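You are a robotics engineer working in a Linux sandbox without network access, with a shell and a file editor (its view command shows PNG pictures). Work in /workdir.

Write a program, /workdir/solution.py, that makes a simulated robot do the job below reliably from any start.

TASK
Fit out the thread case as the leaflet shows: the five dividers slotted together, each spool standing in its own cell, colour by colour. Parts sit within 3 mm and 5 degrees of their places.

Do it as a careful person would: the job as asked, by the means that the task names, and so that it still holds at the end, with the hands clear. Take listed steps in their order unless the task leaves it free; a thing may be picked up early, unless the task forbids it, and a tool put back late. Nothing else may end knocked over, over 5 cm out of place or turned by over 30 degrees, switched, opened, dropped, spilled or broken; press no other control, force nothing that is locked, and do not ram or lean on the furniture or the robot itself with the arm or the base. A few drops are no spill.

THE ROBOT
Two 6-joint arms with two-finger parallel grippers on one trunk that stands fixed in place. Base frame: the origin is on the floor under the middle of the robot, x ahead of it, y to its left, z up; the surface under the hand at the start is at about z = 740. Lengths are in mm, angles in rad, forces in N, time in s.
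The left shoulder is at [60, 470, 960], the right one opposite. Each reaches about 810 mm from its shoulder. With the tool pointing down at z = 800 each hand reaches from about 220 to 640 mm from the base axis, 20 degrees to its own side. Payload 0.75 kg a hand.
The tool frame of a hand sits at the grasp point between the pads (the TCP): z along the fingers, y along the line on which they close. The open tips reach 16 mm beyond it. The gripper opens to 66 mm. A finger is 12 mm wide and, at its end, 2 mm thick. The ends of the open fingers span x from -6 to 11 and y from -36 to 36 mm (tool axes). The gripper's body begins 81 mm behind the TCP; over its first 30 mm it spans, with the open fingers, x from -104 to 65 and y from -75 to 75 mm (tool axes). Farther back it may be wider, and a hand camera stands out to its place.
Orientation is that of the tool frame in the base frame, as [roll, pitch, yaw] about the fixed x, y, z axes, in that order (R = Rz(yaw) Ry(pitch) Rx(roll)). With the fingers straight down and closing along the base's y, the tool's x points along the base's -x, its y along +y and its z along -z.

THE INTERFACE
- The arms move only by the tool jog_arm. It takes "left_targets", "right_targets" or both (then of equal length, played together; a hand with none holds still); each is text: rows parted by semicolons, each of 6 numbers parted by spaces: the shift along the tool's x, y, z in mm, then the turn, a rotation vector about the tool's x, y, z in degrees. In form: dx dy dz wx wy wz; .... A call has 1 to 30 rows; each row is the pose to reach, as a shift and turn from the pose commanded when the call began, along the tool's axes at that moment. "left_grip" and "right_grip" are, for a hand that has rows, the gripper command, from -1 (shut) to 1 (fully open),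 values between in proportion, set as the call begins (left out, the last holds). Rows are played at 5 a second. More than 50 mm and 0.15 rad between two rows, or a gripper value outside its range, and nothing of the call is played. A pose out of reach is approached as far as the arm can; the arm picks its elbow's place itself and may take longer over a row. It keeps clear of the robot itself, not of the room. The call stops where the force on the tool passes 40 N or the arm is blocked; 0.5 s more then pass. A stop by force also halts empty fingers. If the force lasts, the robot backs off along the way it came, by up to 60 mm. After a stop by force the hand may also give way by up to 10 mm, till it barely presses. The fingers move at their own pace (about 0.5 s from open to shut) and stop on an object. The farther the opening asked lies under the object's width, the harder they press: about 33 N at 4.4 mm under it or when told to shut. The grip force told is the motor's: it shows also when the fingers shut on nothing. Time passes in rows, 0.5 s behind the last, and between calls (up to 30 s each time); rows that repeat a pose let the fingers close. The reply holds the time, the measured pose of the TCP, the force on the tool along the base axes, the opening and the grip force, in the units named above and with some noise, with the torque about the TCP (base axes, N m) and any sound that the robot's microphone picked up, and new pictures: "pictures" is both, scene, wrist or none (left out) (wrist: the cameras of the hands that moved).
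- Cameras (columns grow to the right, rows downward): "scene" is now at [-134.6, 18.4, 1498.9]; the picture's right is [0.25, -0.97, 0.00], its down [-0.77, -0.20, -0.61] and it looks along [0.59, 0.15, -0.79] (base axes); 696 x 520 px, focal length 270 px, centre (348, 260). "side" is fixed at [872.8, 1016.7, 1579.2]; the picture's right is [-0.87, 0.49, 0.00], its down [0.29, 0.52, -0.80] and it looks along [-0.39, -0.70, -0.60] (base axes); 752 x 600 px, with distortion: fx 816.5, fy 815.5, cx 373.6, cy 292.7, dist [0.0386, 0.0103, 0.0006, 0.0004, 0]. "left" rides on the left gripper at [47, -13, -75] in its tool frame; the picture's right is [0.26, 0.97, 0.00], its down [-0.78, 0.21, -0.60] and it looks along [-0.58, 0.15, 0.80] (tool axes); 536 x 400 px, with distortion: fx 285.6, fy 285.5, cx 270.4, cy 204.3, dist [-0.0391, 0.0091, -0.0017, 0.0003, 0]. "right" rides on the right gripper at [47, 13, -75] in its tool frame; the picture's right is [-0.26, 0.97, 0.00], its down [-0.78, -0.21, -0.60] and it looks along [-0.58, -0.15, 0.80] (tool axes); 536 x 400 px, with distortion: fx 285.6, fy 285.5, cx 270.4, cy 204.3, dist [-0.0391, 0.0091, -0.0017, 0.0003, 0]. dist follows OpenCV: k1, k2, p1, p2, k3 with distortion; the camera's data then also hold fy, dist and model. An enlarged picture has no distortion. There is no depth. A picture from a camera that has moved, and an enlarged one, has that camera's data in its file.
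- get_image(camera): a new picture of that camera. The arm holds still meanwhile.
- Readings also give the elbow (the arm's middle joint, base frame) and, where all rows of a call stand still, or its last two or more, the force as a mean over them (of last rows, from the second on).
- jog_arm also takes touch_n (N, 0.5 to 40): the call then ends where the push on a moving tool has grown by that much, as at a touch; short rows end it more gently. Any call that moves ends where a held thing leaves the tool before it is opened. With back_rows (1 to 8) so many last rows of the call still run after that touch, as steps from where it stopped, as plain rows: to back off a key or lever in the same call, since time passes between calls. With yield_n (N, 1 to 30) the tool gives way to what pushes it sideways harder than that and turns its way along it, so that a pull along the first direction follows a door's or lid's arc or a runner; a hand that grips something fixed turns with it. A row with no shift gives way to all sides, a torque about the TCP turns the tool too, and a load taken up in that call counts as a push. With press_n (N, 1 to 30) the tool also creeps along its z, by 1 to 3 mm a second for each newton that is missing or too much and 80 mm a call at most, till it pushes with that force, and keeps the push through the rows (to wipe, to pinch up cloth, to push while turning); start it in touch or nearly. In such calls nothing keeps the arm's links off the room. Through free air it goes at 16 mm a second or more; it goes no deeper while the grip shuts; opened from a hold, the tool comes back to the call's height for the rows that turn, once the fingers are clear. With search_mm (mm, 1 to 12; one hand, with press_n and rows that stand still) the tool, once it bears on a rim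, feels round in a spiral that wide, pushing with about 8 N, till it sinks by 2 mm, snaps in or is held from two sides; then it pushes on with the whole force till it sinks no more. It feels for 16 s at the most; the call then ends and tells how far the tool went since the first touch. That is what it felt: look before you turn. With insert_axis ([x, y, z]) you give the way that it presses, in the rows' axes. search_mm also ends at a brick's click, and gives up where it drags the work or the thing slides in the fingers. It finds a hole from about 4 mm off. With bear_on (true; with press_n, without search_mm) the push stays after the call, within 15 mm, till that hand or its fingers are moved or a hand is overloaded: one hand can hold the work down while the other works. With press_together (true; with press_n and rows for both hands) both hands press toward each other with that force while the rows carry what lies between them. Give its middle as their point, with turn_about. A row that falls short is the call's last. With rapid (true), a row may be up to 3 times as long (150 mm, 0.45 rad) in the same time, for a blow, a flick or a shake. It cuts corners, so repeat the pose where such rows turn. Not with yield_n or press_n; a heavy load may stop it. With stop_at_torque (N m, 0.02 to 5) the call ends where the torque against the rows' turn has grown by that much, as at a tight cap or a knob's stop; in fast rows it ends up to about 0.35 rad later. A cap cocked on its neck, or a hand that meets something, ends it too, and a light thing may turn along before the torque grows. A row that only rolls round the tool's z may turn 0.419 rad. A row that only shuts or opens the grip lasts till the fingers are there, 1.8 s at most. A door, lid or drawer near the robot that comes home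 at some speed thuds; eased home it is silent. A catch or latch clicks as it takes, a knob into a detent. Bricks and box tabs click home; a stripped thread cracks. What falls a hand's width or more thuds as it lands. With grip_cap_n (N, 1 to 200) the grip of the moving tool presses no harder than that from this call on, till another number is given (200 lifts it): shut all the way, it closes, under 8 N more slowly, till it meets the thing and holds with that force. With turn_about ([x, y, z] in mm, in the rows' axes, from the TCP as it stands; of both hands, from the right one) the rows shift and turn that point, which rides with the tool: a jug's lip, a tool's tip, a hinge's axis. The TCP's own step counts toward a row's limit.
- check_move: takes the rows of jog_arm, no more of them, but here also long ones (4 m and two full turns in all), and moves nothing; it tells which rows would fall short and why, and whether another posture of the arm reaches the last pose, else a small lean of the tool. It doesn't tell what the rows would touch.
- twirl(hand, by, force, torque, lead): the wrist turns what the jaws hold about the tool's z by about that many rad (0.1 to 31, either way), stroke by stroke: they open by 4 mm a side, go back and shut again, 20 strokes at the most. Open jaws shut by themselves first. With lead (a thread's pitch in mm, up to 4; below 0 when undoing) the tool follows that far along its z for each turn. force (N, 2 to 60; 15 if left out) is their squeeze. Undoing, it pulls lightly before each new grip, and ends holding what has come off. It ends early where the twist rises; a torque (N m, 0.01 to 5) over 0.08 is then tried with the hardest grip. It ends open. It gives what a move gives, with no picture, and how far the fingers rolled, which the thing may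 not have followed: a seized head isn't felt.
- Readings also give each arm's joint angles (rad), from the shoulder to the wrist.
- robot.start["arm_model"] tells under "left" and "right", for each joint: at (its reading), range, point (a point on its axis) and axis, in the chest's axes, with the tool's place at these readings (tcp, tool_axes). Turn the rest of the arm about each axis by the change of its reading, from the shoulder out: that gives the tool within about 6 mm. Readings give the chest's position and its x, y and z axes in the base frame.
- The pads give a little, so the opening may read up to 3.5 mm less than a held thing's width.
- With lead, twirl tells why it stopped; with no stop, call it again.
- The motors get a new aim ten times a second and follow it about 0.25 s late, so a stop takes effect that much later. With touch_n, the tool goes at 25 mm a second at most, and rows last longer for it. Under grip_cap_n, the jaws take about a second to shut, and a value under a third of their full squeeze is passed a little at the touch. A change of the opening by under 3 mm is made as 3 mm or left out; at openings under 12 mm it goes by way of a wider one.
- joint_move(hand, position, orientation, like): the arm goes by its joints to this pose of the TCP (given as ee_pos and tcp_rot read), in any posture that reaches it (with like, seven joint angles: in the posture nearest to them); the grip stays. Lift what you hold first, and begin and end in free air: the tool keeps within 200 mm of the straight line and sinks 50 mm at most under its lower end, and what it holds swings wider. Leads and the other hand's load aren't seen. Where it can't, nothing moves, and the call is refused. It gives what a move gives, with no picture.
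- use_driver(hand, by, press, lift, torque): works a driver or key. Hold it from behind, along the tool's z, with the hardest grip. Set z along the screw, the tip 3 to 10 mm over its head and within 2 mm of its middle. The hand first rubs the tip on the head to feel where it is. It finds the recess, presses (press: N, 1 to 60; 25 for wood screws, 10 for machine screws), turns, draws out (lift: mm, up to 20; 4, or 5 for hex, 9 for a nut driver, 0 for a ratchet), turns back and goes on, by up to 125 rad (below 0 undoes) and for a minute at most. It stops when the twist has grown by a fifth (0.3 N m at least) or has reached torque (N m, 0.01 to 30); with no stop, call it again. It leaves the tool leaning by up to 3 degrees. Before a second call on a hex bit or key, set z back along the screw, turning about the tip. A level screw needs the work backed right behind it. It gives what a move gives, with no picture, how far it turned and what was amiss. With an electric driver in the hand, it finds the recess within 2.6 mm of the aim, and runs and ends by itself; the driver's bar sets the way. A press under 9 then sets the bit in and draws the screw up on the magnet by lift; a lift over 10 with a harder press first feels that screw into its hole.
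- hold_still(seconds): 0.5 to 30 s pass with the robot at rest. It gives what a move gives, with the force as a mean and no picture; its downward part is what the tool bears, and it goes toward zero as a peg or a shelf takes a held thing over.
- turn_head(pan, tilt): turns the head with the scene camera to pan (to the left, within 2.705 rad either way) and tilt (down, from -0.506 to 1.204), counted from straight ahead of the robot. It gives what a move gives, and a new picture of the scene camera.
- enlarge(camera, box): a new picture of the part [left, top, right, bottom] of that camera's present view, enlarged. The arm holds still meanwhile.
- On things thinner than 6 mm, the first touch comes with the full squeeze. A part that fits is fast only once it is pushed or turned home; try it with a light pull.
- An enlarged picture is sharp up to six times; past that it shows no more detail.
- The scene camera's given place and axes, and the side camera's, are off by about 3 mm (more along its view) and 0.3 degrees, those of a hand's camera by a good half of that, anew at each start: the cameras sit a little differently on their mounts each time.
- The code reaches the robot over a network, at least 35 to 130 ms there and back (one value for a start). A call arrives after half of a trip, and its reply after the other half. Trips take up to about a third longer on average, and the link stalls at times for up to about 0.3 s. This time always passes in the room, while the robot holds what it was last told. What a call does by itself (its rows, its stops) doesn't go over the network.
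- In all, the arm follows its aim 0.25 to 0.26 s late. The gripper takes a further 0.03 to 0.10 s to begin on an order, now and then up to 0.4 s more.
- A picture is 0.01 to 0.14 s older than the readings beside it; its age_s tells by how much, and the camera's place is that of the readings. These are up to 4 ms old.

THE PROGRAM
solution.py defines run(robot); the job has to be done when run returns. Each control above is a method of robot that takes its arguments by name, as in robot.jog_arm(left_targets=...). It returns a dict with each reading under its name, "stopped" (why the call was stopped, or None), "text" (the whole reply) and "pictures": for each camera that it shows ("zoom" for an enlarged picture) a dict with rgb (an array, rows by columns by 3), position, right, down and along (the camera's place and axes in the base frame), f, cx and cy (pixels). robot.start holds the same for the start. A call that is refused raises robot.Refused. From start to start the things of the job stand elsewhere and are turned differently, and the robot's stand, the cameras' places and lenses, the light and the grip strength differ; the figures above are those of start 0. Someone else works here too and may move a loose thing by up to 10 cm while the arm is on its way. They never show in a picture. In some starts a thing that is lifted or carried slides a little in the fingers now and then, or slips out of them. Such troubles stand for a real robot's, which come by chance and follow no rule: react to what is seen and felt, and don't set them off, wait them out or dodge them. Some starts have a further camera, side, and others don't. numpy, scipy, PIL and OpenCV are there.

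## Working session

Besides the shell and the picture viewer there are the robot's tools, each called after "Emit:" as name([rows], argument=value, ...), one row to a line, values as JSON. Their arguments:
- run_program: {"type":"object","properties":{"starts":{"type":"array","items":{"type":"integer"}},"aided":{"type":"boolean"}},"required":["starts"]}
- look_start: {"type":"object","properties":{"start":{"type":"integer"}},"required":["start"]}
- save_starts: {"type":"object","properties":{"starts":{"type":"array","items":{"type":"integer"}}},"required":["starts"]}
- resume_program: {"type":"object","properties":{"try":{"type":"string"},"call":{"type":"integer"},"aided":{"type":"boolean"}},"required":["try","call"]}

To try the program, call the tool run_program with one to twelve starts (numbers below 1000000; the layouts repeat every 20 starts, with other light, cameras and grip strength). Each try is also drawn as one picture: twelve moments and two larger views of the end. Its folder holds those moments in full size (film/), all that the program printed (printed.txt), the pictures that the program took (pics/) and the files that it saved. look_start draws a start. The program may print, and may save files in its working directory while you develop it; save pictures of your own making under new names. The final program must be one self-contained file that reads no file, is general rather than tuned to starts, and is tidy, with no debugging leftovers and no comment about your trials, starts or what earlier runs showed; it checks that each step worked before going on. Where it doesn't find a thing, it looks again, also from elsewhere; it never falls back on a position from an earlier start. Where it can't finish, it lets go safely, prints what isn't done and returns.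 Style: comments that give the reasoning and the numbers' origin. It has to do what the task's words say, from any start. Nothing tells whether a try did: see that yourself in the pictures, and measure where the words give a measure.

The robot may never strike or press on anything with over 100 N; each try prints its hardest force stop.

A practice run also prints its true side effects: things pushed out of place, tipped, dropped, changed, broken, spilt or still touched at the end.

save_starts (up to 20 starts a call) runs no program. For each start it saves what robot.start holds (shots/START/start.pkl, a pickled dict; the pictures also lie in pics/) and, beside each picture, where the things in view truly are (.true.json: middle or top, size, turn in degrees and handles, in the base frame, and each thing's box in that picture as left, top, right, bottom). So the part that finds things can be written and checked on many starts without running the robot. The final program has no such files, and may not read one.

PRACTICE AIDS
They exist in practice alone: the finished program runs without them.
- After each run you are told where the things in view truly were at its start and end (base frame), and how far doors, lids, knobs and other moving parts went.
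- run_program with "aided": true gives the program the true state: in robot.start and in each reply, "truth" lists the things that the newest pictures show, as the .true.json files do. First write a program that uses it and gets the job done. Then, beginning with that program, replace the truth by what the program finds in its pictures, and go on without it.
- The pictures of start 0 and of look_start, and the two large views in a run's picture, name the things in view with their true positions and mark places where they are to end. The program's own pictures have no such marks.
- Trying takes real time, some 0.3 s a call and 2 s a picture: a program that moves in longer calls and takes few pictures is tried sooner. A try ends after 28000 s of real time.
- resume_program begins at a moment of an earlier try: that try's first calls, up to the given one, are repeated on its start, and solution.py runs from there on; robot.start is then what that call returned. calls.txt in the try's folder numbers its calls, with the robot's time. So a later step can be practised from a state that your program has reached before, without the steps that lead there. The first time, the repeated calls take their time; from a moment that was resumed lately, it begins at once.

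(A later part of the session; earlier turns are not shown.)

```bash
cd /workdir; wc -l src/*.py; cat src/e_room.py src/f_moves.py
```

```text
    76 src/a_head.py
   243 src/b_shapes.py
   260 src/c_fit.py
   100 src/c_gfind.py
   268 src/d_arm.py
   372 src/e_room.py
   205 src/f_moves.py
   313 src/g_job.py
   269 src/h_job.py
  2106 total
# ---------------------------------------------------------------------------------------------
# The room: where everything is believed to be, and the looks that keep that true.
# ---------------------------------------------------------------------------------------------

# The leaflet's steps 4 to 6: the rows from the back to the knob, each from left to right.
COLOURS = ("red", "orange", "yellow", "green", "teal", "blue", "purple", "pink",
           "brown", "white", "grey", "black")
# Where the parts belong, in the case's frame and in the leaflet's order.
SLOTS = ([shift(0, y, RIM - 15) for y in LONG_AT]
         + [shift(x, 0, RIM - 15) @ turn(Z * np.pi / 2) for x in SHORT_AT])
CELLS = [shift(PITCH * (k % 4 - 1.5), PITCH * (1 - k // 4), FLOOR) for k in range(12)]
# Shares of an outline that are found: shade can take a third of a true one, and clutter can
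# supply a third of a false one.
SURE, DOUBTFUL = 0.62, 0.4


def turns(step, start=0, stop=180):
    return [turn(Z * angle * DEG) for angle in np.arange(start, stop, step)]


def slanted(half, forward, height, slant, aside=(0, 0)):
    """A divider in its slot's frame, placed by the lower corner of its leading (+x) end: that is
    moved forward, and up to a height over the rim; slant is how much higher the other corner is,
    and aside moves each of the two sideways."""
    return (shift(half + forward, aside[0], 15 + height)
            @ turn(np.array([0, slant, aside[0] - aside[1]]) / (2 * half)) @ shift(-half, 0, 15))


FALLEN = 0.2                        # a part that leans by more (rad) does not stand
# The ways in which a part can rest on a level top, in the groups in which they are tried.
SPOOL_RESTS = ([np.eye(4)], turns(22.5) @ LYING)
DIVIDER_RESTS = ([], turns(6) @ shift(z=15),
                 [yaw @ shift(z=height) @ turn(X * roll * DEG)
                  for yaw in turns(6) for roll, height in ((90, 2), (45, 12), (-45, 12))])


class Room:
    """What is believed of the table, and the looking that this rests on."""

    def __init__(self, robot):
        self.robot = robot
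        self.arms = self.left, self.right = Arm(robot, "left"), Arm(robot, "right")
        self.case, self.rack = Body("case", case_shape()), Body("rack", rack_shape())
        self.board, self.leaflet = Body("board", board_shape()), Body("leaflet", leaflet_shape())
        self.dividers = [Body(kind + " divider", divider_shape(kind == "long"))
                         for kind in ("long", "long", "short", "short", "short")]
        self.spools = [Body(colour + " spool", spool_shape(colour)) for colour in COLOURS]
        self.balance = {name: Picture(data).balance()
                        for name, data in robot.start["pictures"].items()}
        self.table = self.surround = None
        self.pans = [0.0, 0.2, -0.2]        # where the head looks; the others if the first fails
        self.scene = None                   # the head camera's whole view
        self.home = None                    # where the case stood at first

    @property
    def parts(self):
        """The things found so far whose shapes are known well enough to measure by."""
        return [body for body in (self.case, self.rack, self.board, *self.dividers, *self.spools)
                if body.pose is not None]

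    @property
    def bodies(self):
        """All that may be in the way of a hand or of a line of sight."""
        return self.parts + [body for body in (DECK, self.surround, self.leaflet)
                             if body and body.pose is not None]

    def nearest(self, point):
        return min(self.arms, key=lambda arm: norm(arm.root[:3, 3] - point))

    def with_load(self, body):
        return [body] + [other for other in self.bodies if other.on is body]

    def put(self, body, pose):
        """Give a body a new pose; what it carries goes along."""
        for other in self.with_load(body)[1:]:
            other.pose = pose @ inv(body.pose) @ other.pose
        body.pose = pose

    def ground(self, point):
        """What lies under a point; None for the bare table."""
        return next((body for body in (self.case, self.rack, self.board)
                     if body.distance([*point[:2], TABLE + 6])[0] < 0), None)

    # ----- Pictures

    def hide_arms(self, picture, own=None):
        """Mask out the arms, with a margin; own is the one whose camera took the picture."""
        cube = np.array(list(itertools.product((-1, 1), repeat=3)))
        for arm in self.arms:
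            pieces = hand_pieces(arm.side, arm.width).reshape(-1, 8, 1, 3)
            for piece in pieces[:6] + 1.5 * cube if arm is own else pieces + 3 * cube:
                picture.hide(carry(arm.pose, piece.reshape(-1, 3)))
            joints = carry(arm.root, chain(arm.q + arm.bend(arm.q))[2])
            for link in () if arm is own else (joints[1:3], joints[2:4]):
                picture.hide((link[:, None] + 42 * cube).reshape(-1, 3))
        return picture

    def zoom(self, point, radius):
        """An enlarged picture of the head camera round a point."""
        (pixel,), (depth,) = self.scene.project(point)
        half = np.maximum(radius * self.scene.focal[0] / depth, 58) * np.array([1, 0.75])
        pixel = np.clip(pixel, half + 1, self.scene.size - half - 1)
        box = [int(number) for number in (*(pixel - half), *(pixel + half))]
        data = self.robot.enlarge(camera="scene", box=box)["pictures"]["zoom"]
        picture = Picture(data, self.balance["scene"])
        picture.pose = self.scene.pose
        return self.hide_arms(picture)

    def snap(self, arm):
        """A picture of the hand's camera; the row that stands still lets the arm come to rest."""
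        data = arm.follow([arm.goal], push=arm.push, pictures="wrist")["pictures"][arm.side]
        picture = Picture(data, self.balance[arm.side])
        picture.pose = arm.pose @ arm.mount
        return self.hide_arms(picture, arm)

    def tone_of(self, body, stuff, pictures):
        """The tones that the pictures show where that stuff of a body should be in view, and the
        stuffs that would be seen there without the body."""
        seen, behind, points = [], [], carry(body.pose, body.shape.inside(stuff))
        others = [other for other in self.bodies if other is not body]
        for picture in pictures:
            eye, pixels = picture.pose[:3, 3], picture.project(points)[0]
            _, met, face = cast([body] + others, eye, unit(points - eye))
            own = (met == stuff) & (face < 100) & picture.shows(pixels)
            seen.append(tones(picture.colours(pixels[None])[0, own]))
            behind.append(cast(others, eye, unit(points[own] - eye))[1])
        return np.vstack(seen), np.concatenate(behind)

    # ----- Finding things

    def test(self, body, pictures, reach, few=1):
        """Fit a body, with its load, near where it is put, and tell how well that fits. It counts
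        for less if it rests on so few points that they may fit by chance."""
        looks = [(picture, self.with_load(body)) for picture in pictures]
        share, count = Fit(looks, self.bodies, [self.play(body, reach / 2.4)], reach, 6).support()
        return share * min(1, count / few)

    def plausible(self, body, pictures):
        """Whether a part, as it is put, has the right colour and is not inside something else."""
        others, birch = [other for other in self.bodies if other is not body], STUFF["birch"]
        if body in self.dividers:
            points = carry(body.pose, body.shape.inside(birch))
            room = np.min([points[:, 2] - TABLE] + [other.distance(points) for other in others], 0)
            tone, behind = self.tone_of(body, birch, pictures)
            votes = np.sign(likeness(tone, birch) - likeness(tone, behind))
            return (room < -1.5).mean() < 0.1 and votes.sum() > 0.2 * len(votes)
        if body not in self.spools:
            return True
        axis = carry(body.pose, np.outer((17, 30, 43), Z))
        tone, _ = self.tone_of(body, body.shape.stuff[1], pictures)
        if not len(tone) or any(other.distance(axis).min() < 11 for other in others):
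            return False
        seen = min((*COLOURS, "oak", "birch"),
                   key=lambda name: norm((np.median(tone, 0) - TONES[name]) / (0.3, 0.07, 0.1)))
        names = {seen, COLOURS[self.spools.index(body)]}
        return len(names) == 1 or names == {"white", "grey"}

    def choose(self, body, poses, pictures, reach, enough=SURE):
        """Put the body at the pose that fits best, if any does, and tell how well."""
        before, best = body.pose, (0, body.pose)
        for pose in poses:
            self.put(body, pose)
            share = self.test(body, pictures, reach, 80 if body in self.dividers else 20)
            if share > max(best[0], DOUBTFUL * enough / SURE) and self.plausible(body, pictures):
                best = (share, body.pose)
            if best[0] > enough + 0.2:
                break
        if best[1] is None:
            body.pose = None
        else:
            self.put(body, best[1])
        return best[0]

    def find_furniture(self, pictures):
        """The case, the rack, the leaflet and the board: where they were, or else anywhere."""
        view = TopView(pictures, 8)
        for body, rests, enough in ((self.case, turns(10), SURE), (self.rack, turns(10), 0.5),
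                                    (self.leaflet, turns(4, -40, 41) @ LEANING, 0.35),
                                    (self.board, turns(10), 0.5)):
            before = body.pose
            if before is not None and self.choose(body, [before], pictures, 6, enough * 1.2):
                continue
            others = [other for other in self.bodies if other not in self.with_load(body)]
            guesses = view.guesses(body.shape, rests, others, self.table, 9)
            if not self.choose(body, guesses, pictures, 20, enough):
                raise Trouble(f"the {body.name} is not to be seen")
            if before is not None and before[:3, 0] @ body.pose[:3, 0] < 0:
                self.put(body, body.pose @ HALF_TURN)
            elif before is None and body is self.rack:      # its two bars are not evenly placed
                self.choose(body, body.pose @ BOTH_WAYS, pictures, 4, 0.7)

    def resting(self, part, guesses, eye):
        """Set each guess down, along the line of sight, on whatever it could rest on there. The
        highest comes first, since a lower one may fit only because much of it is hidden."""
        levels = [(self.case, height) for height in (FLOOR + 50, RIM, FLOOR)]   # 50: on spools
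        levels += [(self.rack, COMB), (self.rack, PLANK), (self.board, PLANK), (None, 0)]
        for guess in guesses:
            middle, margin = carry(guess, part.shape.middle), part.shape.radius / 6
            for base, height in levels:
                way = (eye - middle) * height / (eye - middle)[2]
                if base in [self.ground(middle + way + margin * aside) for aside in (X, -X, Y, -Y)]:
                    yield shift(*way) @ guess
                    if lean(guess) > FALLEN:
                        yield shift(*way) @ part.upended(guess)

    def stayed(self, body, pictures):
        """Whether a body is where it was, for all that the pictures can tell."""
        if body.pose is None or body.slot is not None or body.on in self.arms:
            return body.pose is not None
        if sum(Edges(picture, body, self.bodies, 3, 5).count for picture in pictures) < 12:
            return True
        pose, middle = body.pose, body.middle
        same = self.test(body, pictures, 3) > 0.5 and norm(body.middle - middle) < 3
        body.pose = pose
        return same

    def haunts(self, divider):
        """Where a lost divider may well be: back in the rack, or more or less down in its slot."""
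        half = divider.shape.half[0]
        sunk = [np.eye(4), shift(z=15), *BOTH_WAYS @ slanted(half, -8, -22, 23)]
        for one, y, slot in zip(self.dividers, RACK_AT, SLOTS):
            if one.name == divider.name:
                yield self.rack.pose @ shift(0, y, PLANK + 15)
                yield from self.case.pose @ slot @ sunk

    def find_part(self, part, pictures, view):
        """Seek a part where it was, then standing, then lying; over 1 is surely found."""
        others = [body for body in self.bodies if body is not part]
        part.on, likely = None, () if part in self.spools else self.haunts(part)
        enough = SURE if part in self.spools else 0.8       # straight edges often fit by chance
        for rests in SPOOL_RESTS if part in self.spools else DIVIDER_RESTS:
            guesses = view.guesses(part.shape, rests, others, self.table, 12)
            poses = [] if part.pose is None else [part.pose]
            poses += [*likely, *self.resting(part, guesses, view.eye)]
            part.pose, likely = None, ()
            share = self.choose(part, poses, pictures, 8, enough)
            if share and lean(part.pose) > FALLEN:          # upended, it fits nearly as well
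                fits = [(self.choose(part, [pose], pictures, 8, enough), part.pose)
                        for pose in (part.pose, part.upended(part.pose))]
                share, part.pose = max(fits, key=by_score)
            if share > enough and lean(part.pose) < FALLEN:
                break
        if share and part in self.spools:
            part.on = self.ground(part.middle)
        elif share:
            x, y, z = carry(inv(self.rack.pose), part.middle)
            if lean(part.pose) < FALLEN and abs(x) < 25 and abs(y) < 75 and abs(z - PLANK - 15) < 4:
                part.pose, part.on = self.rack.pose @ shift(x, y, PLANK + 15), self.rack
        return share / enough

    def find_load(self, arm):
        """Find a part in the hand anew; it may have swung round between the pads."""
        pictures = [self.snap(arm), self.zoom(arm.held.middle, 180)]
        swings = [turn(Y * angle * DEG) for angle in sorted(range(-90, 91, 10), key=abs)]
        share = self.choose(arm.held, arm.pose @ swings @ arm.hold, pictures, 8)
        arm.hold = inv(arm.pose) @ arm.held.pose
        return share > 0

    def find_spools(self, pictures):
        view = TopView(pictures, 4)
        # The strong colours come first, so that they are out of the way for the others.
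        white, grey = (self.spools[COLOURS.index(colour)] for colour in ("white", "grey"))
        lost = [spool for spool in self.spools if not self.stayed(spool, pictures)]
        for spool in sorted(lost, key=lambda spool: spool in (white, grey)):
            self.find_part(spool, pictures, view)
        # White and grey differ in brightness alone; the brightest parts read 5.0 and 4.55.
        light = [self.tone_of(spool, spool.shape.stuff[1], pictures)[0][:, 0]
< truncated lines 278-304 >
...     divider.pose, divider.on = self.rack.pose @ shift(0, y, PLANK + 15), self.rack
        for divider in self.dividers:
            if not self.stayed(divider, pictures):
                self.find_part(divider, pictures, TopView(pictures, 6))

    def survey(self):
        """Find everything with the head camera; the arms have to be out of the way."""
        first = self.home is None
        if first:
            data = self.robot.turn_head(pan=self.pans[0], tilt=0.9)["pictures"]["scene"]
            self.pans.append(self.pans.pop(0))
            self.scene = self.hide_arms(Picture(data, self.balance["scene"]))
            self.table = TopView([self.scene], 8).table()
            self.surround = Body("surround", surround_shape(*self.table.shape.half[:2]),
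                                 self.table.pose)
        pictures = [self.zoom((430, y, TABLE), 340) for y in (380, -380, 0)]
        self.find_furniture(pictures)
        self.find_dividers(pictures)
        self.find_spools(pictures)
        if first:
            self.level_camera(pictures)
            self.find_knob([self.zoom(self.case.middle, 190)])
            self.home = self.case.pose

    def play(self, body, scale):
        """How a body may have shifted since it was last measured."""
        axes = body.pose[:3, :3]
        if body.on in self.arms:        # the pads fix it crosswise, but it can slide between them
            return leeway([body], (1.2 * scale, 0.1, 1.2 * scale), (0.3, 2 * scale, 0.2),
                          body.on.pose[:3, :3])
        if body.slot is not None:
            return leeway([body], (0.3, 0.3, 0), (0.7, 0, 0.1), axes)
        if body in self.dividers and body.on is self.rack:
            return leeway([body], (scale, 0.4, 0), (1, 0, 0.2), axes)
        if body in self.dividers:
            return leeway([body], scale, np.multiply(scale, (3, 1, 1)), axes)
        if body in self.spools and lean(body.pose) > FALLEN:
            return leeway([body], *np.multiply(scale, [(1.5, 1.5, 0.6), (1.5, 1.5, 4)]))
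        return sliding(self.with_load(body), 1.2 * scale, 130 * scale / body.shape.radius)

    def look(self, arm, *wanted, wide=False, at=None):
        """Measure the hand, its load and the things round it, by its camera and the head's. The
        wanted bodies have to be found; in doubt, or if wide, they are sought farther afield too."""
        wrist = self.snap(arm)
        head = self.zoom(wanted[0].middle if wanted else at, 180)
        parts = self.parts
        for body in parts:
            body.pose = body.pose if body.slot is None else self.case.pose @ body.slot
        things, fits = [wrist, *parts], []
        before = [thing.pose for thing in things]
        for scale in (1, 5):
            hand, slopes = arm.freedom([wrist, arm.held] if arm.held else [wrist])
            freedoms = [hand, *(self.play(one, scale if one in wanted else 0.4) for one in parts)]
            reach = 4 * scale + 1.5 * norm(hand.basis * np.c_[[1, 1, 1, 100, 100, 100]])
            fit = Fit([(wrist, parts), (head, parts)], self.bodies, freedoms, reach, int(reach / 3))
            shares = [(fit.support(body, credit=10)[0], body.name) for body in wanted]
            shares.append((fit.support(picture=wrist, credit=10)[0], arm.side + " hand"))
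            share, name = min(shares)
            fits.append((fit.support()[1] - 2 * scale, share, name, hand, arm.doubt,
                         [thing.pose for thing in things]))
            for thing, pose in zip(things, before):
                thing.pose = pose
            if share > SURE and not wide:
                break
            if fit.support(picture=wrist)[0] < SURE and scale == 1:
                arm.forget()
        _, share, name, hand, arm.doubt, poses = max(fits, key=by_score)
        if share > DOUBTFUL:
            for thing, pose in zip(things, poses):
                thing.pose = pose
            if arm.held:
                arm.hold = arm.mount @ inv(wrist.pose) @ arm.held.pose
            arm.learn(hand, slopes)
        elif wanted:
            wanted[0].missed += 1
            raise Trouble(f"the {name} is not where it was expected")
        return [wrist, head]


# ---------------------------------------------------------------------------------------------
# Moving about: choosing among poses of the hand, and getting there without touching anything.
# ---------------------------------------------------------------------------------------------

DOWN = turn(X * np.pi)              # fingers down, camera towards +x
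COMPASS = turns(15, stop=360)
GAPE = 18.0                         # how much wider than a part the fingers open to take it
CRAMPED = 30.0                      # the cost of a pose without room; an easy one costs about 1


def tilted(degrees):
    """A hand that points down and leans over to its camera's side."""
    return turn(Y * degrees * DEG) @ DOWN


def raised(tools, height):
    """Tool poses drawn up. The way stays in the plane between the fingers, and from low down
    beside the deck it slants out from under that."""
    tools = np.array(tools)
    place, across = tools[..., :3, 3], tools[..., :3, 1]
    way = Z + 0.4 * X * ((place[..., :1] < 245) & (place[..., 2:] < TABLE + 33))
    place += height * unit(way - across * (way * across).sum(-1, keepdims=True))
    return tools


class Mover(Room):
    """Takes the hands about the room: to look, to take hold and to let go."""

    def clearance(self, arm, pose, width, ignore=(), load=None, limit=25.0):
        """The least distance, up to a limit, from the hand at a pose to anything else. load gives
        points in the tool frame that count as part of the hand."""
        points = hand_points(arm.side, round(width))
        points = carry(pose, points if load is None else np.vstack([points, load]))
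        gap = min(limit, 2 * (points[:, 2].min() - TABLE) + 6)      # the table is known best
        for body in self.bodies:
            if body not in ignore and body is not arm.held:
                # The deck goes with the shoulder, wherever the cameras have found that to be.
                place = shift(*(arm.root - arm.shoulder)[:3, 3]) if body is DECK else body.pose
                local = (points - place[:3, 3]) @ place[:3, :3]
                local = local[(abs(local - body.shape.middle) < body.shape.half + gap).all(1)]
                if len(local):
                    gap = min(gap, body.shape.distance(local).min() - 6 * (body is self.leaflet))
        return gap

    @staticmethod
    def effort(arm, poses, lift):
        """The strain of poses that are come at from lift mm above. A leaning hand counts as some
        strain too, since it sees less and gives way sideways as it bears down."""
        tilt = np.arccos(np.clip(-poses[..., 2, 2], -1, 1)) / DEG
        strain = np.maximum(arm.strain(poses), arm.strain(raised(poses, lift)))
        return np.where(tilt < 58, strain + (tilt / 30) ** 2, np.inf)

    def best(self, arm, poses, width, lift, ignore=(), extra=0.0):
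        """The cost and number of the best of some poses, by effort and by room for the hand. Its
        blocks are some millimetres stouter than the rounded fingers, which is the last resort."""
        costs = self.effort(arm, poses, lift) + extra
        best = (np.inf, None)
        for number in np.argsort(costs):
            if costs[number] >= best[0]:
                break
            gap = min(self.clearance(arm, raised(poses[number], height), width, ignore, limit=12)
                      for height in (0, lift / 2, lift))
            cost = costs[number] + (12 / gap - 1 if gap > 1 else CRAMPED + 10 * (1 - gap))
            if gap > -4.5 and cost < best[0]:
                best = (cost, number)
        return best

    def route(self, arm, goal, width):
        """Joint angles that lead to goal: straight, or else with the hand drawn up and back."""
        def aside(q, up, back):
            away = shift(-back * np.cos(q[0]), -back * np.sin(q[0]), up)
            return arm.angles_for(away @ arm.pose_at(q))

        def spare(pose):
            """The room beyond what is wanted: 22 mm, or less near an end that has less."""
            wanted = min(22, *(room - 2 + norm((pose - end)[:3, 3]) / 4 for end, room in ends))
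            return self.clearance(arm, pose, width, load=load) - wanted

        load = carry(arm.hold, arm.held.shape.outline(Z, 9)[0]) if arm.held else None
        ends = [(end, self.clearance(arm, end, width, load=load))
                for end in map(arm.pose_at, (arm.goal, goal))]
        best = (-np.inf, None)
        for up, back in ((0, 0), (25, 10), (60, 30), (60, -40), (100, 90), (150, 60), (150, -60)):
            stops = np.array([arm.goal, aside(arm.goal, up, back), aside(goal, up, back), goal])
            stops[1:3] = np.clip(stops[1:3], LOWEST, HIGHEST)
            fine = np.vstack([np.linspace(a, b, 20) for a, b in zip(stops, stops[1:])])
            poses = [arm.pose_at(q) for q in fine]
            # A row may be 50 mm and 0.15 rad; the allowance for friction needs some of that.
            steps = [twist_to(b, a) for a, b in zip(poses, poses[1:])]
            way = np.cumsum([0] + [max(norm(s[:3]) / 30, norm(s[3:]) / 0.1) + 1e-6 for s in steps])
            count = int(way[-1]) + 4
            pace = np.minimum(np.minimum(np.arange(count) + 1, count - np.arange(count)), 4)
            path = np.stack([np.interp(np.cumsum(pace) / pace.sum() * way[-1], way, joint)
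                             for joint in fine.T], 1)
            best = max(best, (min(spare(arm.pose_at(q)) for q in path), path), key=by_score)
            if best[0] >= 0:
                break
        if best[0] < -12:
            raise Trouble(f"the {arm.side} arm has no clear way")
        return best[1]

    def travel(self, arm, goal, width=None):
        if not arm.anchored:
            arm.anchor()
        if norm(goal - arm.goal) > 0.01:
            arm.follow(self.route(arm, goal, max(arm.width, width or 0)), width)

    def park(self, arm):
        self.travel(arm, arm.rest, None if arm.held else OPEN)

    def other(self, arm):
        return self.right if arm is self.left else self.left

    def go(self, arm, pose, width=None, alone=True):
        """Travel to a pose. The arms share the table, so as a rule the other one makes way."""
        if alone:
            self.park(self.other(arm))
        self.travel(arm, arm.angles_for(pose), width)

    def view(self, arm, point, distance, aside=0.0):
        """Bring the open hand's camera to bear on a point, rolled about so far from straight."""
        sight = shift(*-carry(arm.mount, unit(np.array([0, -0.3, 1])) * distance))
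        leans = (-30, -15, 0, 15, 30)
        poses = np.array([shift(*point) @ yaw @ tilted(t) @ sight
                          for t in leans for yaw in COMPASS])
        extra = abs(arm.angles_for(poses)[:, 5] - aside) + np.repeat(leans, len(COMPASS)) / 30
        extra[(poses @ arm.mount)[:, 0, 3] < 230] = np.inf          # the deck would be in the way
        _, number = self.best(arm, poses, OPEN, -25, extra=extra)
        if number is not None:
            self.go(arm, poses[number], OPEN)
        return number is not None

    def acquaint(self, arm):
        """Before an arm first comes near anything, two looks from high up show its errors."""
        store = min(self.rack, self.board, key=lambda body: norm(body.middle - arm.root[:3, 3]))
        for body, aside in ((self.case, 0.6), (store, -0.6)) if not arm.errors.any() else ():
            if self.view(arm, body.middle, 270, aside):
                self.look(arm, body)

    def spot(self, part, place, known):
        """Look for a part with a hand's camera at a place; over 1 is surely found."""
        arm = self.nearest(place)
        self.acquaint(arm)
        if not self.view(arm, place, 250):
            return 0
        part.pose = None
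        pictures = self.look(arm, at=place)
        part.pose = known
        view = TopView(pictures[:1], 3 if part in self.spools else 6)
        return self.find_part(part, pictures, view)

    def search(self, part):
        """Find a part: where it seemed to be, then along the deck, which hides a strip of the table
        from the head, and then all over. What shows off to one side is then looked at squarely."""
        known, store = part.pose, self.board if part in self.spools else self.rack
        places = [] if known is None else [part.middle]
        places += [np.array([x, np.sign(store.middle[1]) * y, TABLE])
                   for x in (215, 400, 600) for y in (440, 200, -40, -280)]
        best = (0, None, None)
        for place in places:
            sure = self.spot(part, place, known)
            if sure and norm((part.middle - place)[:2]) > 60:
                sure = self.spot(part, part.middle, part.pose)
            best = max(best, (sure, part.pose, part.on), key=by_score)
            if sure > 1:
                break
        _, part.pose, part.on = best
        if part.pose is None:
            raise Trouble(f"the {part.name} is not to be found")

    def take(self, arm, body, pose, thickness, lift, gape=GAPE):
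        """Close the fingers, coming from above, on a body that is so thick between them."""
        grasp = inv(body.pose) @ pose
        self.go(arm, raised(pose, lift), thickness + gape, body.on not in self.arms)
        self.look(arm, body, wide=True)
        arm.settle(raised(body.pose @ grasp, 36), 2.5)
        self.look(arm, body)
        arm.settle(body.pose @ grasp, 1.6)
        arm.follow([arm.goal] * 3, width=0, push=TOUCHING)
        if abs(arm.width + 1.5 - thickness) > 2.4:          # the pads give by up to 3.5 mm
            raise Trouble(f"the fingers closed to {arm.width:.1f} mm on the {body.name}")

    def pick(self, arm, body, pose, thickness, lift, gape=GAPE):
        """Take a body from where it rests, or from the other hand, and lift it."""
        self.take(arm, body, pose, thickness, lift, gape)
        self.look(arm, body)            # while it still stands, its height is known exactly
        if body.on in self.arms:
            self.let_go(body.on, GAPE, 60)
            self.park(self.other(arm))
        else:
            body.source = body.pose
        if body in self.dividers and arm.pose[:3, 0] @ body.pose[:3, 0] < 0:
            body.pose = body.pose @ HALF_TURN       # alike both ways: let +x be the camera's side
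        arm.held, arm.hold, body.on = body, inv(arm.pose) @ body.pose, arm
        arm.grip, body.missed = arm.width, 0
        arm.line(raised(arm.pose_at(arm.goal), lift), strict=False)

    def let_go(self, arm, gape, lift):
        """Open the fingers by so much and draw them straight up."""
        if arm.held:
            arm.held.on, arm.held = self.ground(arm.held.middle), None
        arm.follow([arm.goal] * 2, width=arm.width + gape, push=TOUCHING)
        arm.line(raised(arm.pose_at(arm.goal), lift), strict=False)
```

```bash
cd /workdir; cat src/c_gfind.py; grep -n "surround_shape" -A16 src/b_shapes.py | head -50; tail -5 runs/020_start313/calls.txt; ls runs/020_start313/pics | wc -l
```

```text
# ---------------------------------------------------------------------------------------------
# Finding: where would a part explain the colours that the known things leave unexplained?
# ---------------------------------------------------------------------------------------------

class TopView:
    """Pictures from one camera, laid out on the plane of the table in steps of so many mm."""

    def __init__(self, pictures, step):
        self.eye, self.step = pictures[0].pose[:3, 3], step
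        self.points = self.grid(np.arange(60, 1400, step), np.arange(-900, 900, step)) + Z * TABLE
        size = self.points.shape[:2]
        self.tone, self.rough = np.full(size + (3,), 4, np.float32), np.zeros(size, np.float32)
        self.seen = np.zeros(size, bool)
        for picture in pictures:
            pixels, depth = picture.project(self.points.reshape(-1, 3))
            pixels = np.clip(pixels, -9, 9000).reshape(*size, 2).astype(np.float32)
            shown = picture.shows(pixels) & (depth.reshape(size) > 30)
            tone = tones(cv2.GaussianBlur(picture.rgb, None, 1))
            grain = abs(tone[..., 0] - cv2.GaussianBlur(tone[..., 0], None, 2.5))
            rough = cv2.GaussianBlur(grain, None, 2) / np.median(grain)
            for layer, image in ((self.tone, tone), (self.rough, rough)):
                layer[shown] = cv2.remap(image, pixels, None, cv2.INTER_LINEAR)[shown]
            self.seen |= shown

    @staticmethod
    def grid(xs, ys):
        return np.stack(np.meshgrid(xs, ys, 0.0, indexing="ij"), -1)[:, :, 0]

    def table(self):
        """The table top: the rectangle round all large, light patches of hardly any colour."""
        light, red, yellow = np.moveaxis(self.tone, -1, 0)
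        like = self.seen & (light > 4.0) & (abs(red) < 0.15) & (yellow < 0.33)
        # The deck can shine as brightly, so the strip that it hides is left out, and 12 mm more.
        rays = unit(self.points[:, 0] * (X + Z) - 12 * X - self.eye)
        like[np.isfinite(cast([DECK], self.eye, rays)[0])] = False
        like = cv2.morphologyEx(np.uint8(like & (self.points[..., 0] < 1000)), cv2.MORPH_OPEN, None)
        _, patch, figures, _ = cv2.connectedComponentsWithStats(like)
        large = (figures[:, cv2.CC_STAT_AREA] * self.step ** 2 > 250 ** 2)[patch] & (like > 0)
        middle, (a, b), angle = cv2.minAreaRect(np.float32(self.points[large, :2]))
        return Body("table", Boxes([("table", -a / 2, a / 2, -b / 2, b / 2, -900, 900)]),
                    shift(*middle, TABLE) @ turn(Z * angle * DEG))

    def gains(self, stuffs, known):
        """For each stuff a map of the log odds that it is there, rather than what is known."""
        stuff = np.zeros(self.seen.shape, int)
        stuff[self.seen] = cast(known, self.eye, unit(self.points[self.seen] - self.eye))[1]
        floor = stuff == STUFF["beyond"]
        stuff[floor] = STUFF["table"]           # it goes on a little way where the deck hides it
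        # Away from their edges the table and the board are smooth, unlike grey and white thread.
        smooth = sum(cv2.erode(np.uint8(stuff == STUFF[name]), np.ones((7, 7)))
                     for name in ("table", "board"))
        explained = likeness(self.tone, stuff) / (1 + smooth * (self.rough / 3) ** 4)
        wooden = likeness(self.tone[floor], STUFF["oak"])
        explained[floor] = np.clip(explained[floor] + 3 * wooden, 0.15, 1)
        explained[np.isin(stuff, (STUFF["paper"], STUFF["ink"]))] = 1
        seen = self.seen & (stuff != STUFF["robot"])
        odds = {s: (likeness(self.tone, s) + 0.1) / (explained + 0.1) for s in stuffs}
        # A guess is rough, so the odds against it where it overlaps its surroundings are bounded.
        return {s: np.float32(seen * np.log(np.maximum(odds[s], 0.4))) for s in stuffs}

    def stamp(self, shape, site, rest, half):
        """How a shape at a site would look: its stuffs on a square of 2 half + 1 cells, and by how
        many cells that square is off the site, since the shape is seen at a slant."""
        body = Body("", shape, shift(*site) @ rest)
        sight = body.middle - self.eye
        off = np.round((self.eye + sight * (TABLE - self.eye[2]) / sight[2] - site) / self.step)
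        around = self.grid(*[np.arange(-half, half + 1)] * 2).reshape(-1, 3)
        rays = unit(site + (off + around) * self.step - self.eye)
        return cast([body], self.eye, rays)[1].reshape(2 * half + 1, -1), off[:2].astype(int)

    def guesses(self, shape, rests, known, table, count):
        """The likeliest poses of a shape: each is one of the rests, shifted over the table."""
        half = int(1.3 * shape.radius / self.step) + 4          # room for its slanted outline
        gains = {stuff: np.pad(gain, 3 * half)
                 for stuff, gain in self.gains(set(shape.stuff), known).items()}
        # On the table, the strip under the deck included, and not far past the arms' reach.
        beyond = table.distance(self.points.reshape(-1, 3)).reshape(self.seen.shape)
        allowed = (beyond < 55) & (self.points[..., 0] < 860) & (abs(self.points[..., 1]) < 720)
        found, block = [], 32                   # within a block the shape looks about the same
        for i, j in itertools.product(*(range(k.min(), k.max(), block) for k in allowed.nonzero())):
            sites = self.points[i:i + block, j:j + block]
            site = sites[len(sites) // 2, sites.shape[1] // 2]
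            for rest in rests if self.seen[i:i + block + half, j:j + block].any() else ():
                stamp, off = self.stamp(shape, site, rest, half)
                a, b = np.clip(off, -2 * half, 2 * half) + (i, j) + 2 * half
                window = np.s_[a:a + len(sites) + 2 * half, b:b + sites.shape[1] + 2 * half]
                score = sum(cv2.matchTemplate(gain[window], np.float32(stamp == s), cv2.TM_CCORR)
                            for s, gain in gains.items()) * allowed[i:i + block, j:j + block]
                peaks = (score == cv2.dilate(score, np.ones((7, 7)))) & (score > 5)
                found += [(s, shift(*p) @ rest) for s, p in zip(score[peaks], sites[peaks])]
        best = []
        for _, pose in sorted(found, key=by_score, reverse=True):
            middle = carry(pose, shape.middle)
            if sum(norm(carry(other, shape.middle) - middle) < 40 for other in best) < 3:
                best.append(pose)
            if len(best) == count:
                break
        return best


186:def surround_shape(a, b):
187-    """All that is seen past the edges of a table top with these half sizes."""
188-    return Boxes([("beyond", s * a, s * 3000, -3000, 3000, -13, -12) for s in (-1, 1)]
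189-                 + [("beyond", -a, a, s * b, s * 3000, -13, -12) for s in (-1, 1)])
190-
191-
192-LEANING = shift(z=5) @ turn(Y * 30 * DEG)       # how the leaflet stands on its foot
193-
194-
195-def leaflet_shape():
196-    """An A3 card, origin in the middle of its lower edge, with its eight drawings as patches."""
197-    drawings = [(-151, 69, 46, 36), (-50, 72, 40, 26), (52, 59, 40, 26), (153, 59, 40, 26)]
198-    drawings += [(y, 191, 40, 26) for y in (-151, -50, 52, 153)]
199-    return Boxes([("paper", 0, 8, -212, 212, -2, 303)]
200-                 + [("ink", -0.1, 1, y - w, y + w, z - h, z + h) for y, z, w, h in drawings],
201-                 plain=("ink",))
202-
854 1732.9 s enlarge
855 1735.3 s jog_arm
856 1736.3 s jog_arm
857 1737.1 s jog_arm
858 1743.2 s jog_arm
864
```

```bash
cd /workdir; cat dev/t_search.py; cat dev/harness.py; cat stub.sh final.sh; cat dev/t_s1.py
```

```text
"""t_search.py run... : redo find_part for each recorded search view"""
from redo import *
for run in sys.argv[1:]:
    r=Stub(run); S=states(run)
    for i,st in enumerate(S):
        if st[1]!='search': continue
        J0,a0,_=restore(st,r); name=a0[0].name; known=a0[0].pose
        if 'spool' not in name: continue
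        out=[]
        for s in S[i+1:]:
            if s[1]!='look': break
            J,a,k=restore(s,r)
            if 'at' not in k:
                if out: break
                continue
            part=[b for b in J.spools if b.name==name][0]
            pics=J.look(*a,**k); part.pose=known
            J.find_part(part,pics,TopView(pics[:1],3))
            if part.pose is None: out.append('-'); continue
            v=J.test(part,pics,2); f=FITS[-1]
            out.append('[%d] %.0f,%.0f %s %.2f w%d h%d'%(s[0]+2,*part.middle[:2],'L%d'%(heading(part.pose[:3,2])/DEG) if lean(part.pose)>.3 else 'U',v,f.support(None,pics[0])[1],f.support(None,pics[1])[1]))
        print(run[4:],name[:6],' | '.join(out),flush=True)
"""Runs the real Job with logging: trace.txt, log.pkl (calls), states.pkl (before each look/survey/step)."""
from redo import *
from basic import Rec
import traceback, builtins
def snap(o,r):
    f=io.BytesIO()
    class P(pickle.Pickler):
        def persistent_id(s,x):
            if x is r: return 'r'
            if isinstance(x,np.ndarray):
                if x.size>100000: return 'big'
                for i,sl in enumerate(SLOTS):
                    if x is sl: return 'slot%d'%i
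    P(f).dump(o); return f.getvalue()
G=types.SimpleNamespace()
def P(*a): print('[%d]'%G.r.n,*a,file=G.f,flush=True)
def f1(v): return ' '.join('%.1f'%x for x in np.ravel(v))
def rel(J,b):
    L=inv(J.case.pose)@b.pose
    if b in J.spools:
        c=min(CELLS,key=lambda c:norm((c-L)[:2,3])); L=inv(c)@L
        return 'cell(%s|%s)'%(f1(L[:3,3]),f1(L[:2,2]/DEG)) if norm(L[:2,3])<40 else 'at(%s|%.0f)'%(f1(b.middle),lean(b.pose)/DEG)
    if b in J.dividers:
        h=b.shape.half[0]; e=np.array([(h,0,-15),(-h,0,-15)])
        C=min((carry(inv(s@w)@L,e)-e-30*Z for s in SLOTS for w in BOTH_WAYS),key=lambda c:norm(c[:,:2]))
        return 'slot(%s|%s|%.1f)'%(f1(C[0]),f1(C[1]),L[2,1]/DEG) if norm(C[:,:2])<40 else ''
    return 'at(%s %.1f)'%(f1(b.pose[:2,3]),heading(b.pose[:3,0])/DEG) if b is J.case else ''
def traced(name,keep):
    def f(s,*a,**k):
        if keep: pickle.dump((G.r.n,name,snap((s.__dict__,a,k),G.r)),G.s); G.s.flush()
        if name!='look': P(name.upper(),'t=%.0f'%G.r.t,*[getattr(x,'name',getattr(x,'side','')) for x in a])
        try: return getattr(Job,name)(s,*a,**k)
        finally:
            if name=='look' and FITS and len(FITS[-1].looks)==2:
                fit=FITS[-1]; (w,parts),(h,_)=fit.looks; arm=a[0]; sp=lambda *k:'%.0f/%d'%(100*fit.support(*k)[0],fit.support(*k)[1])
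                bad=[b.name for b in parts if b not in a and sum((~e.crease).sum() for e in fit.edges if e.body is b)>25 and fit.support(b)[0]<.25]
                P('  r%.0f'%fit.reach0,'w'+sp(None,w),'m%.1f'%norm(fit.freedoms[0].moved[:3]),*[b.name[:4]+' '+sp(b,w)+' '+sp(b,h)+' '+rel(s,b) for b in a[1:]],
                  'hold(%s|%.1f)'%(f1(carry(arm.hold,arm.held.shape.middle)),np.arctan2(arm.hold[0,2],-arm.hold[2,2])/DEG) if arm.held else '',*(['BAD',bad] if bad else []))
            if name=='survey': P('  missing',[b.name for b in (*s.dividers,*s.spools) if b.pose is None],'lying',[b.name for b in s.spools+s.dividers if b.pose is not None and lean(b.pose)>.2])
    return f
class T(Job):
    def note(s,*a): P('NOTE',*a)
for n in 'look survey fit_divider fit_spool return_case make_room search withdraw'.split(): setattr(T,n,traced(n,True))
for n in 'take slot_in set_down drag hand_over inspect'.split(): setattr(T,n,traced(n,False))
_settle=Arm.settle
def settle(s,pose,*a,**k):
    n=G.r.n; offs=[]; tr=s.trace
    def t(*a,**k): r=tr(*a,**k); offs.append(norm(twist_to(pose,s.pose)*(1,1,.6,60,60,60))); return r
    s.trace=t
    try: _settle(s,pose,*a,**k)
    finally:
        del s.trace; G.offs.append(offs)
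        if offs and (max(offs)>9 or offs[-1]>3): P('  SETTLE',f1(offs))
def begin(robot):
    Arm.settle=settle; G.offs=[]
    G.r=Rec(robot); G.f=open('trace.txt','w'); G.s=open('states.pkl','wb'); G.t=time.time(); sol.print=lambda *a:P('!!',*a)
def go(robot,action=None):
    begin(robot)
    try: J=T(G.r); (action or T.work)(J)
    except Exception as e: P('!!',traceback.format_exc()); print(repr(e))
    P('END t=%.0f cpu %.0f real %.0f'%(G.r.t,time.process_time(),time.time()-G.t),'offs',f1(np.percentile([o[0] for o in G.offs if o]+[0],(50,90,100))))
def resume(robot,run,call,action=None):
    begin(robot); st=[s for s in states(run) if s[0]==call and s[1]!='look'][0]
    try: J,a,k=restore(st,G.r,T); (action or (lambda J,*a:getattr(J,st[1])(*a)))(J,*a)
    except Exception as e: P('!!',traceback.format_exc()); print(repr(e))
    P('END t=%.0f cpu %.0f real %.0f'%(G.r.t,time.process_time(),time.time()-G.t))
#!/bin/sh
cd /workdir; ./build.sh; printf "import sys; sys.path.insert(0,'/workdir/dev')\nfrom harness import go as run\n" > solution.py
#!/bin/sh
cd /workdir; ./build.sh; python3 -c "open('solution.py','w').write(open('dev/sol.py').read().rstrip()+chr(10))"; python3 -c "import solution" && wc -l solution.py
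from redo import *
from harness import f1
run=sys.argv[1]; n0=int(sys.argv[2]); n1=int(sys.argv[3]); col=sys.argv[4]; r=Stub(run); S=states(run); known=None
for s in S:
    if not n0<=s[0]<=n1: continue
    J,a,k=restore(s,r); part=J.spools[COLOURS.index(col)]
    if s[1]=='survey': J.survey(); known=part.pose; print('survey',None if known is None else f1(part.middle))
    if s[1]=='look' and 'at' in k:
        pics=J.look(*a,**k); part.pose=known; v=J.find_part(part,pics,TopView(pics[:1],3)); print(s[0]+2,f1(k['at']),round(v,2),None if part.pose is None else f1(part.middle),flush=True)
        if v>1:
            J.note=print
            try: J.plan_spool(part,J.case.pose@CELLS[COLOURS.index(col)])
            except Trouble as e: print(e)
```

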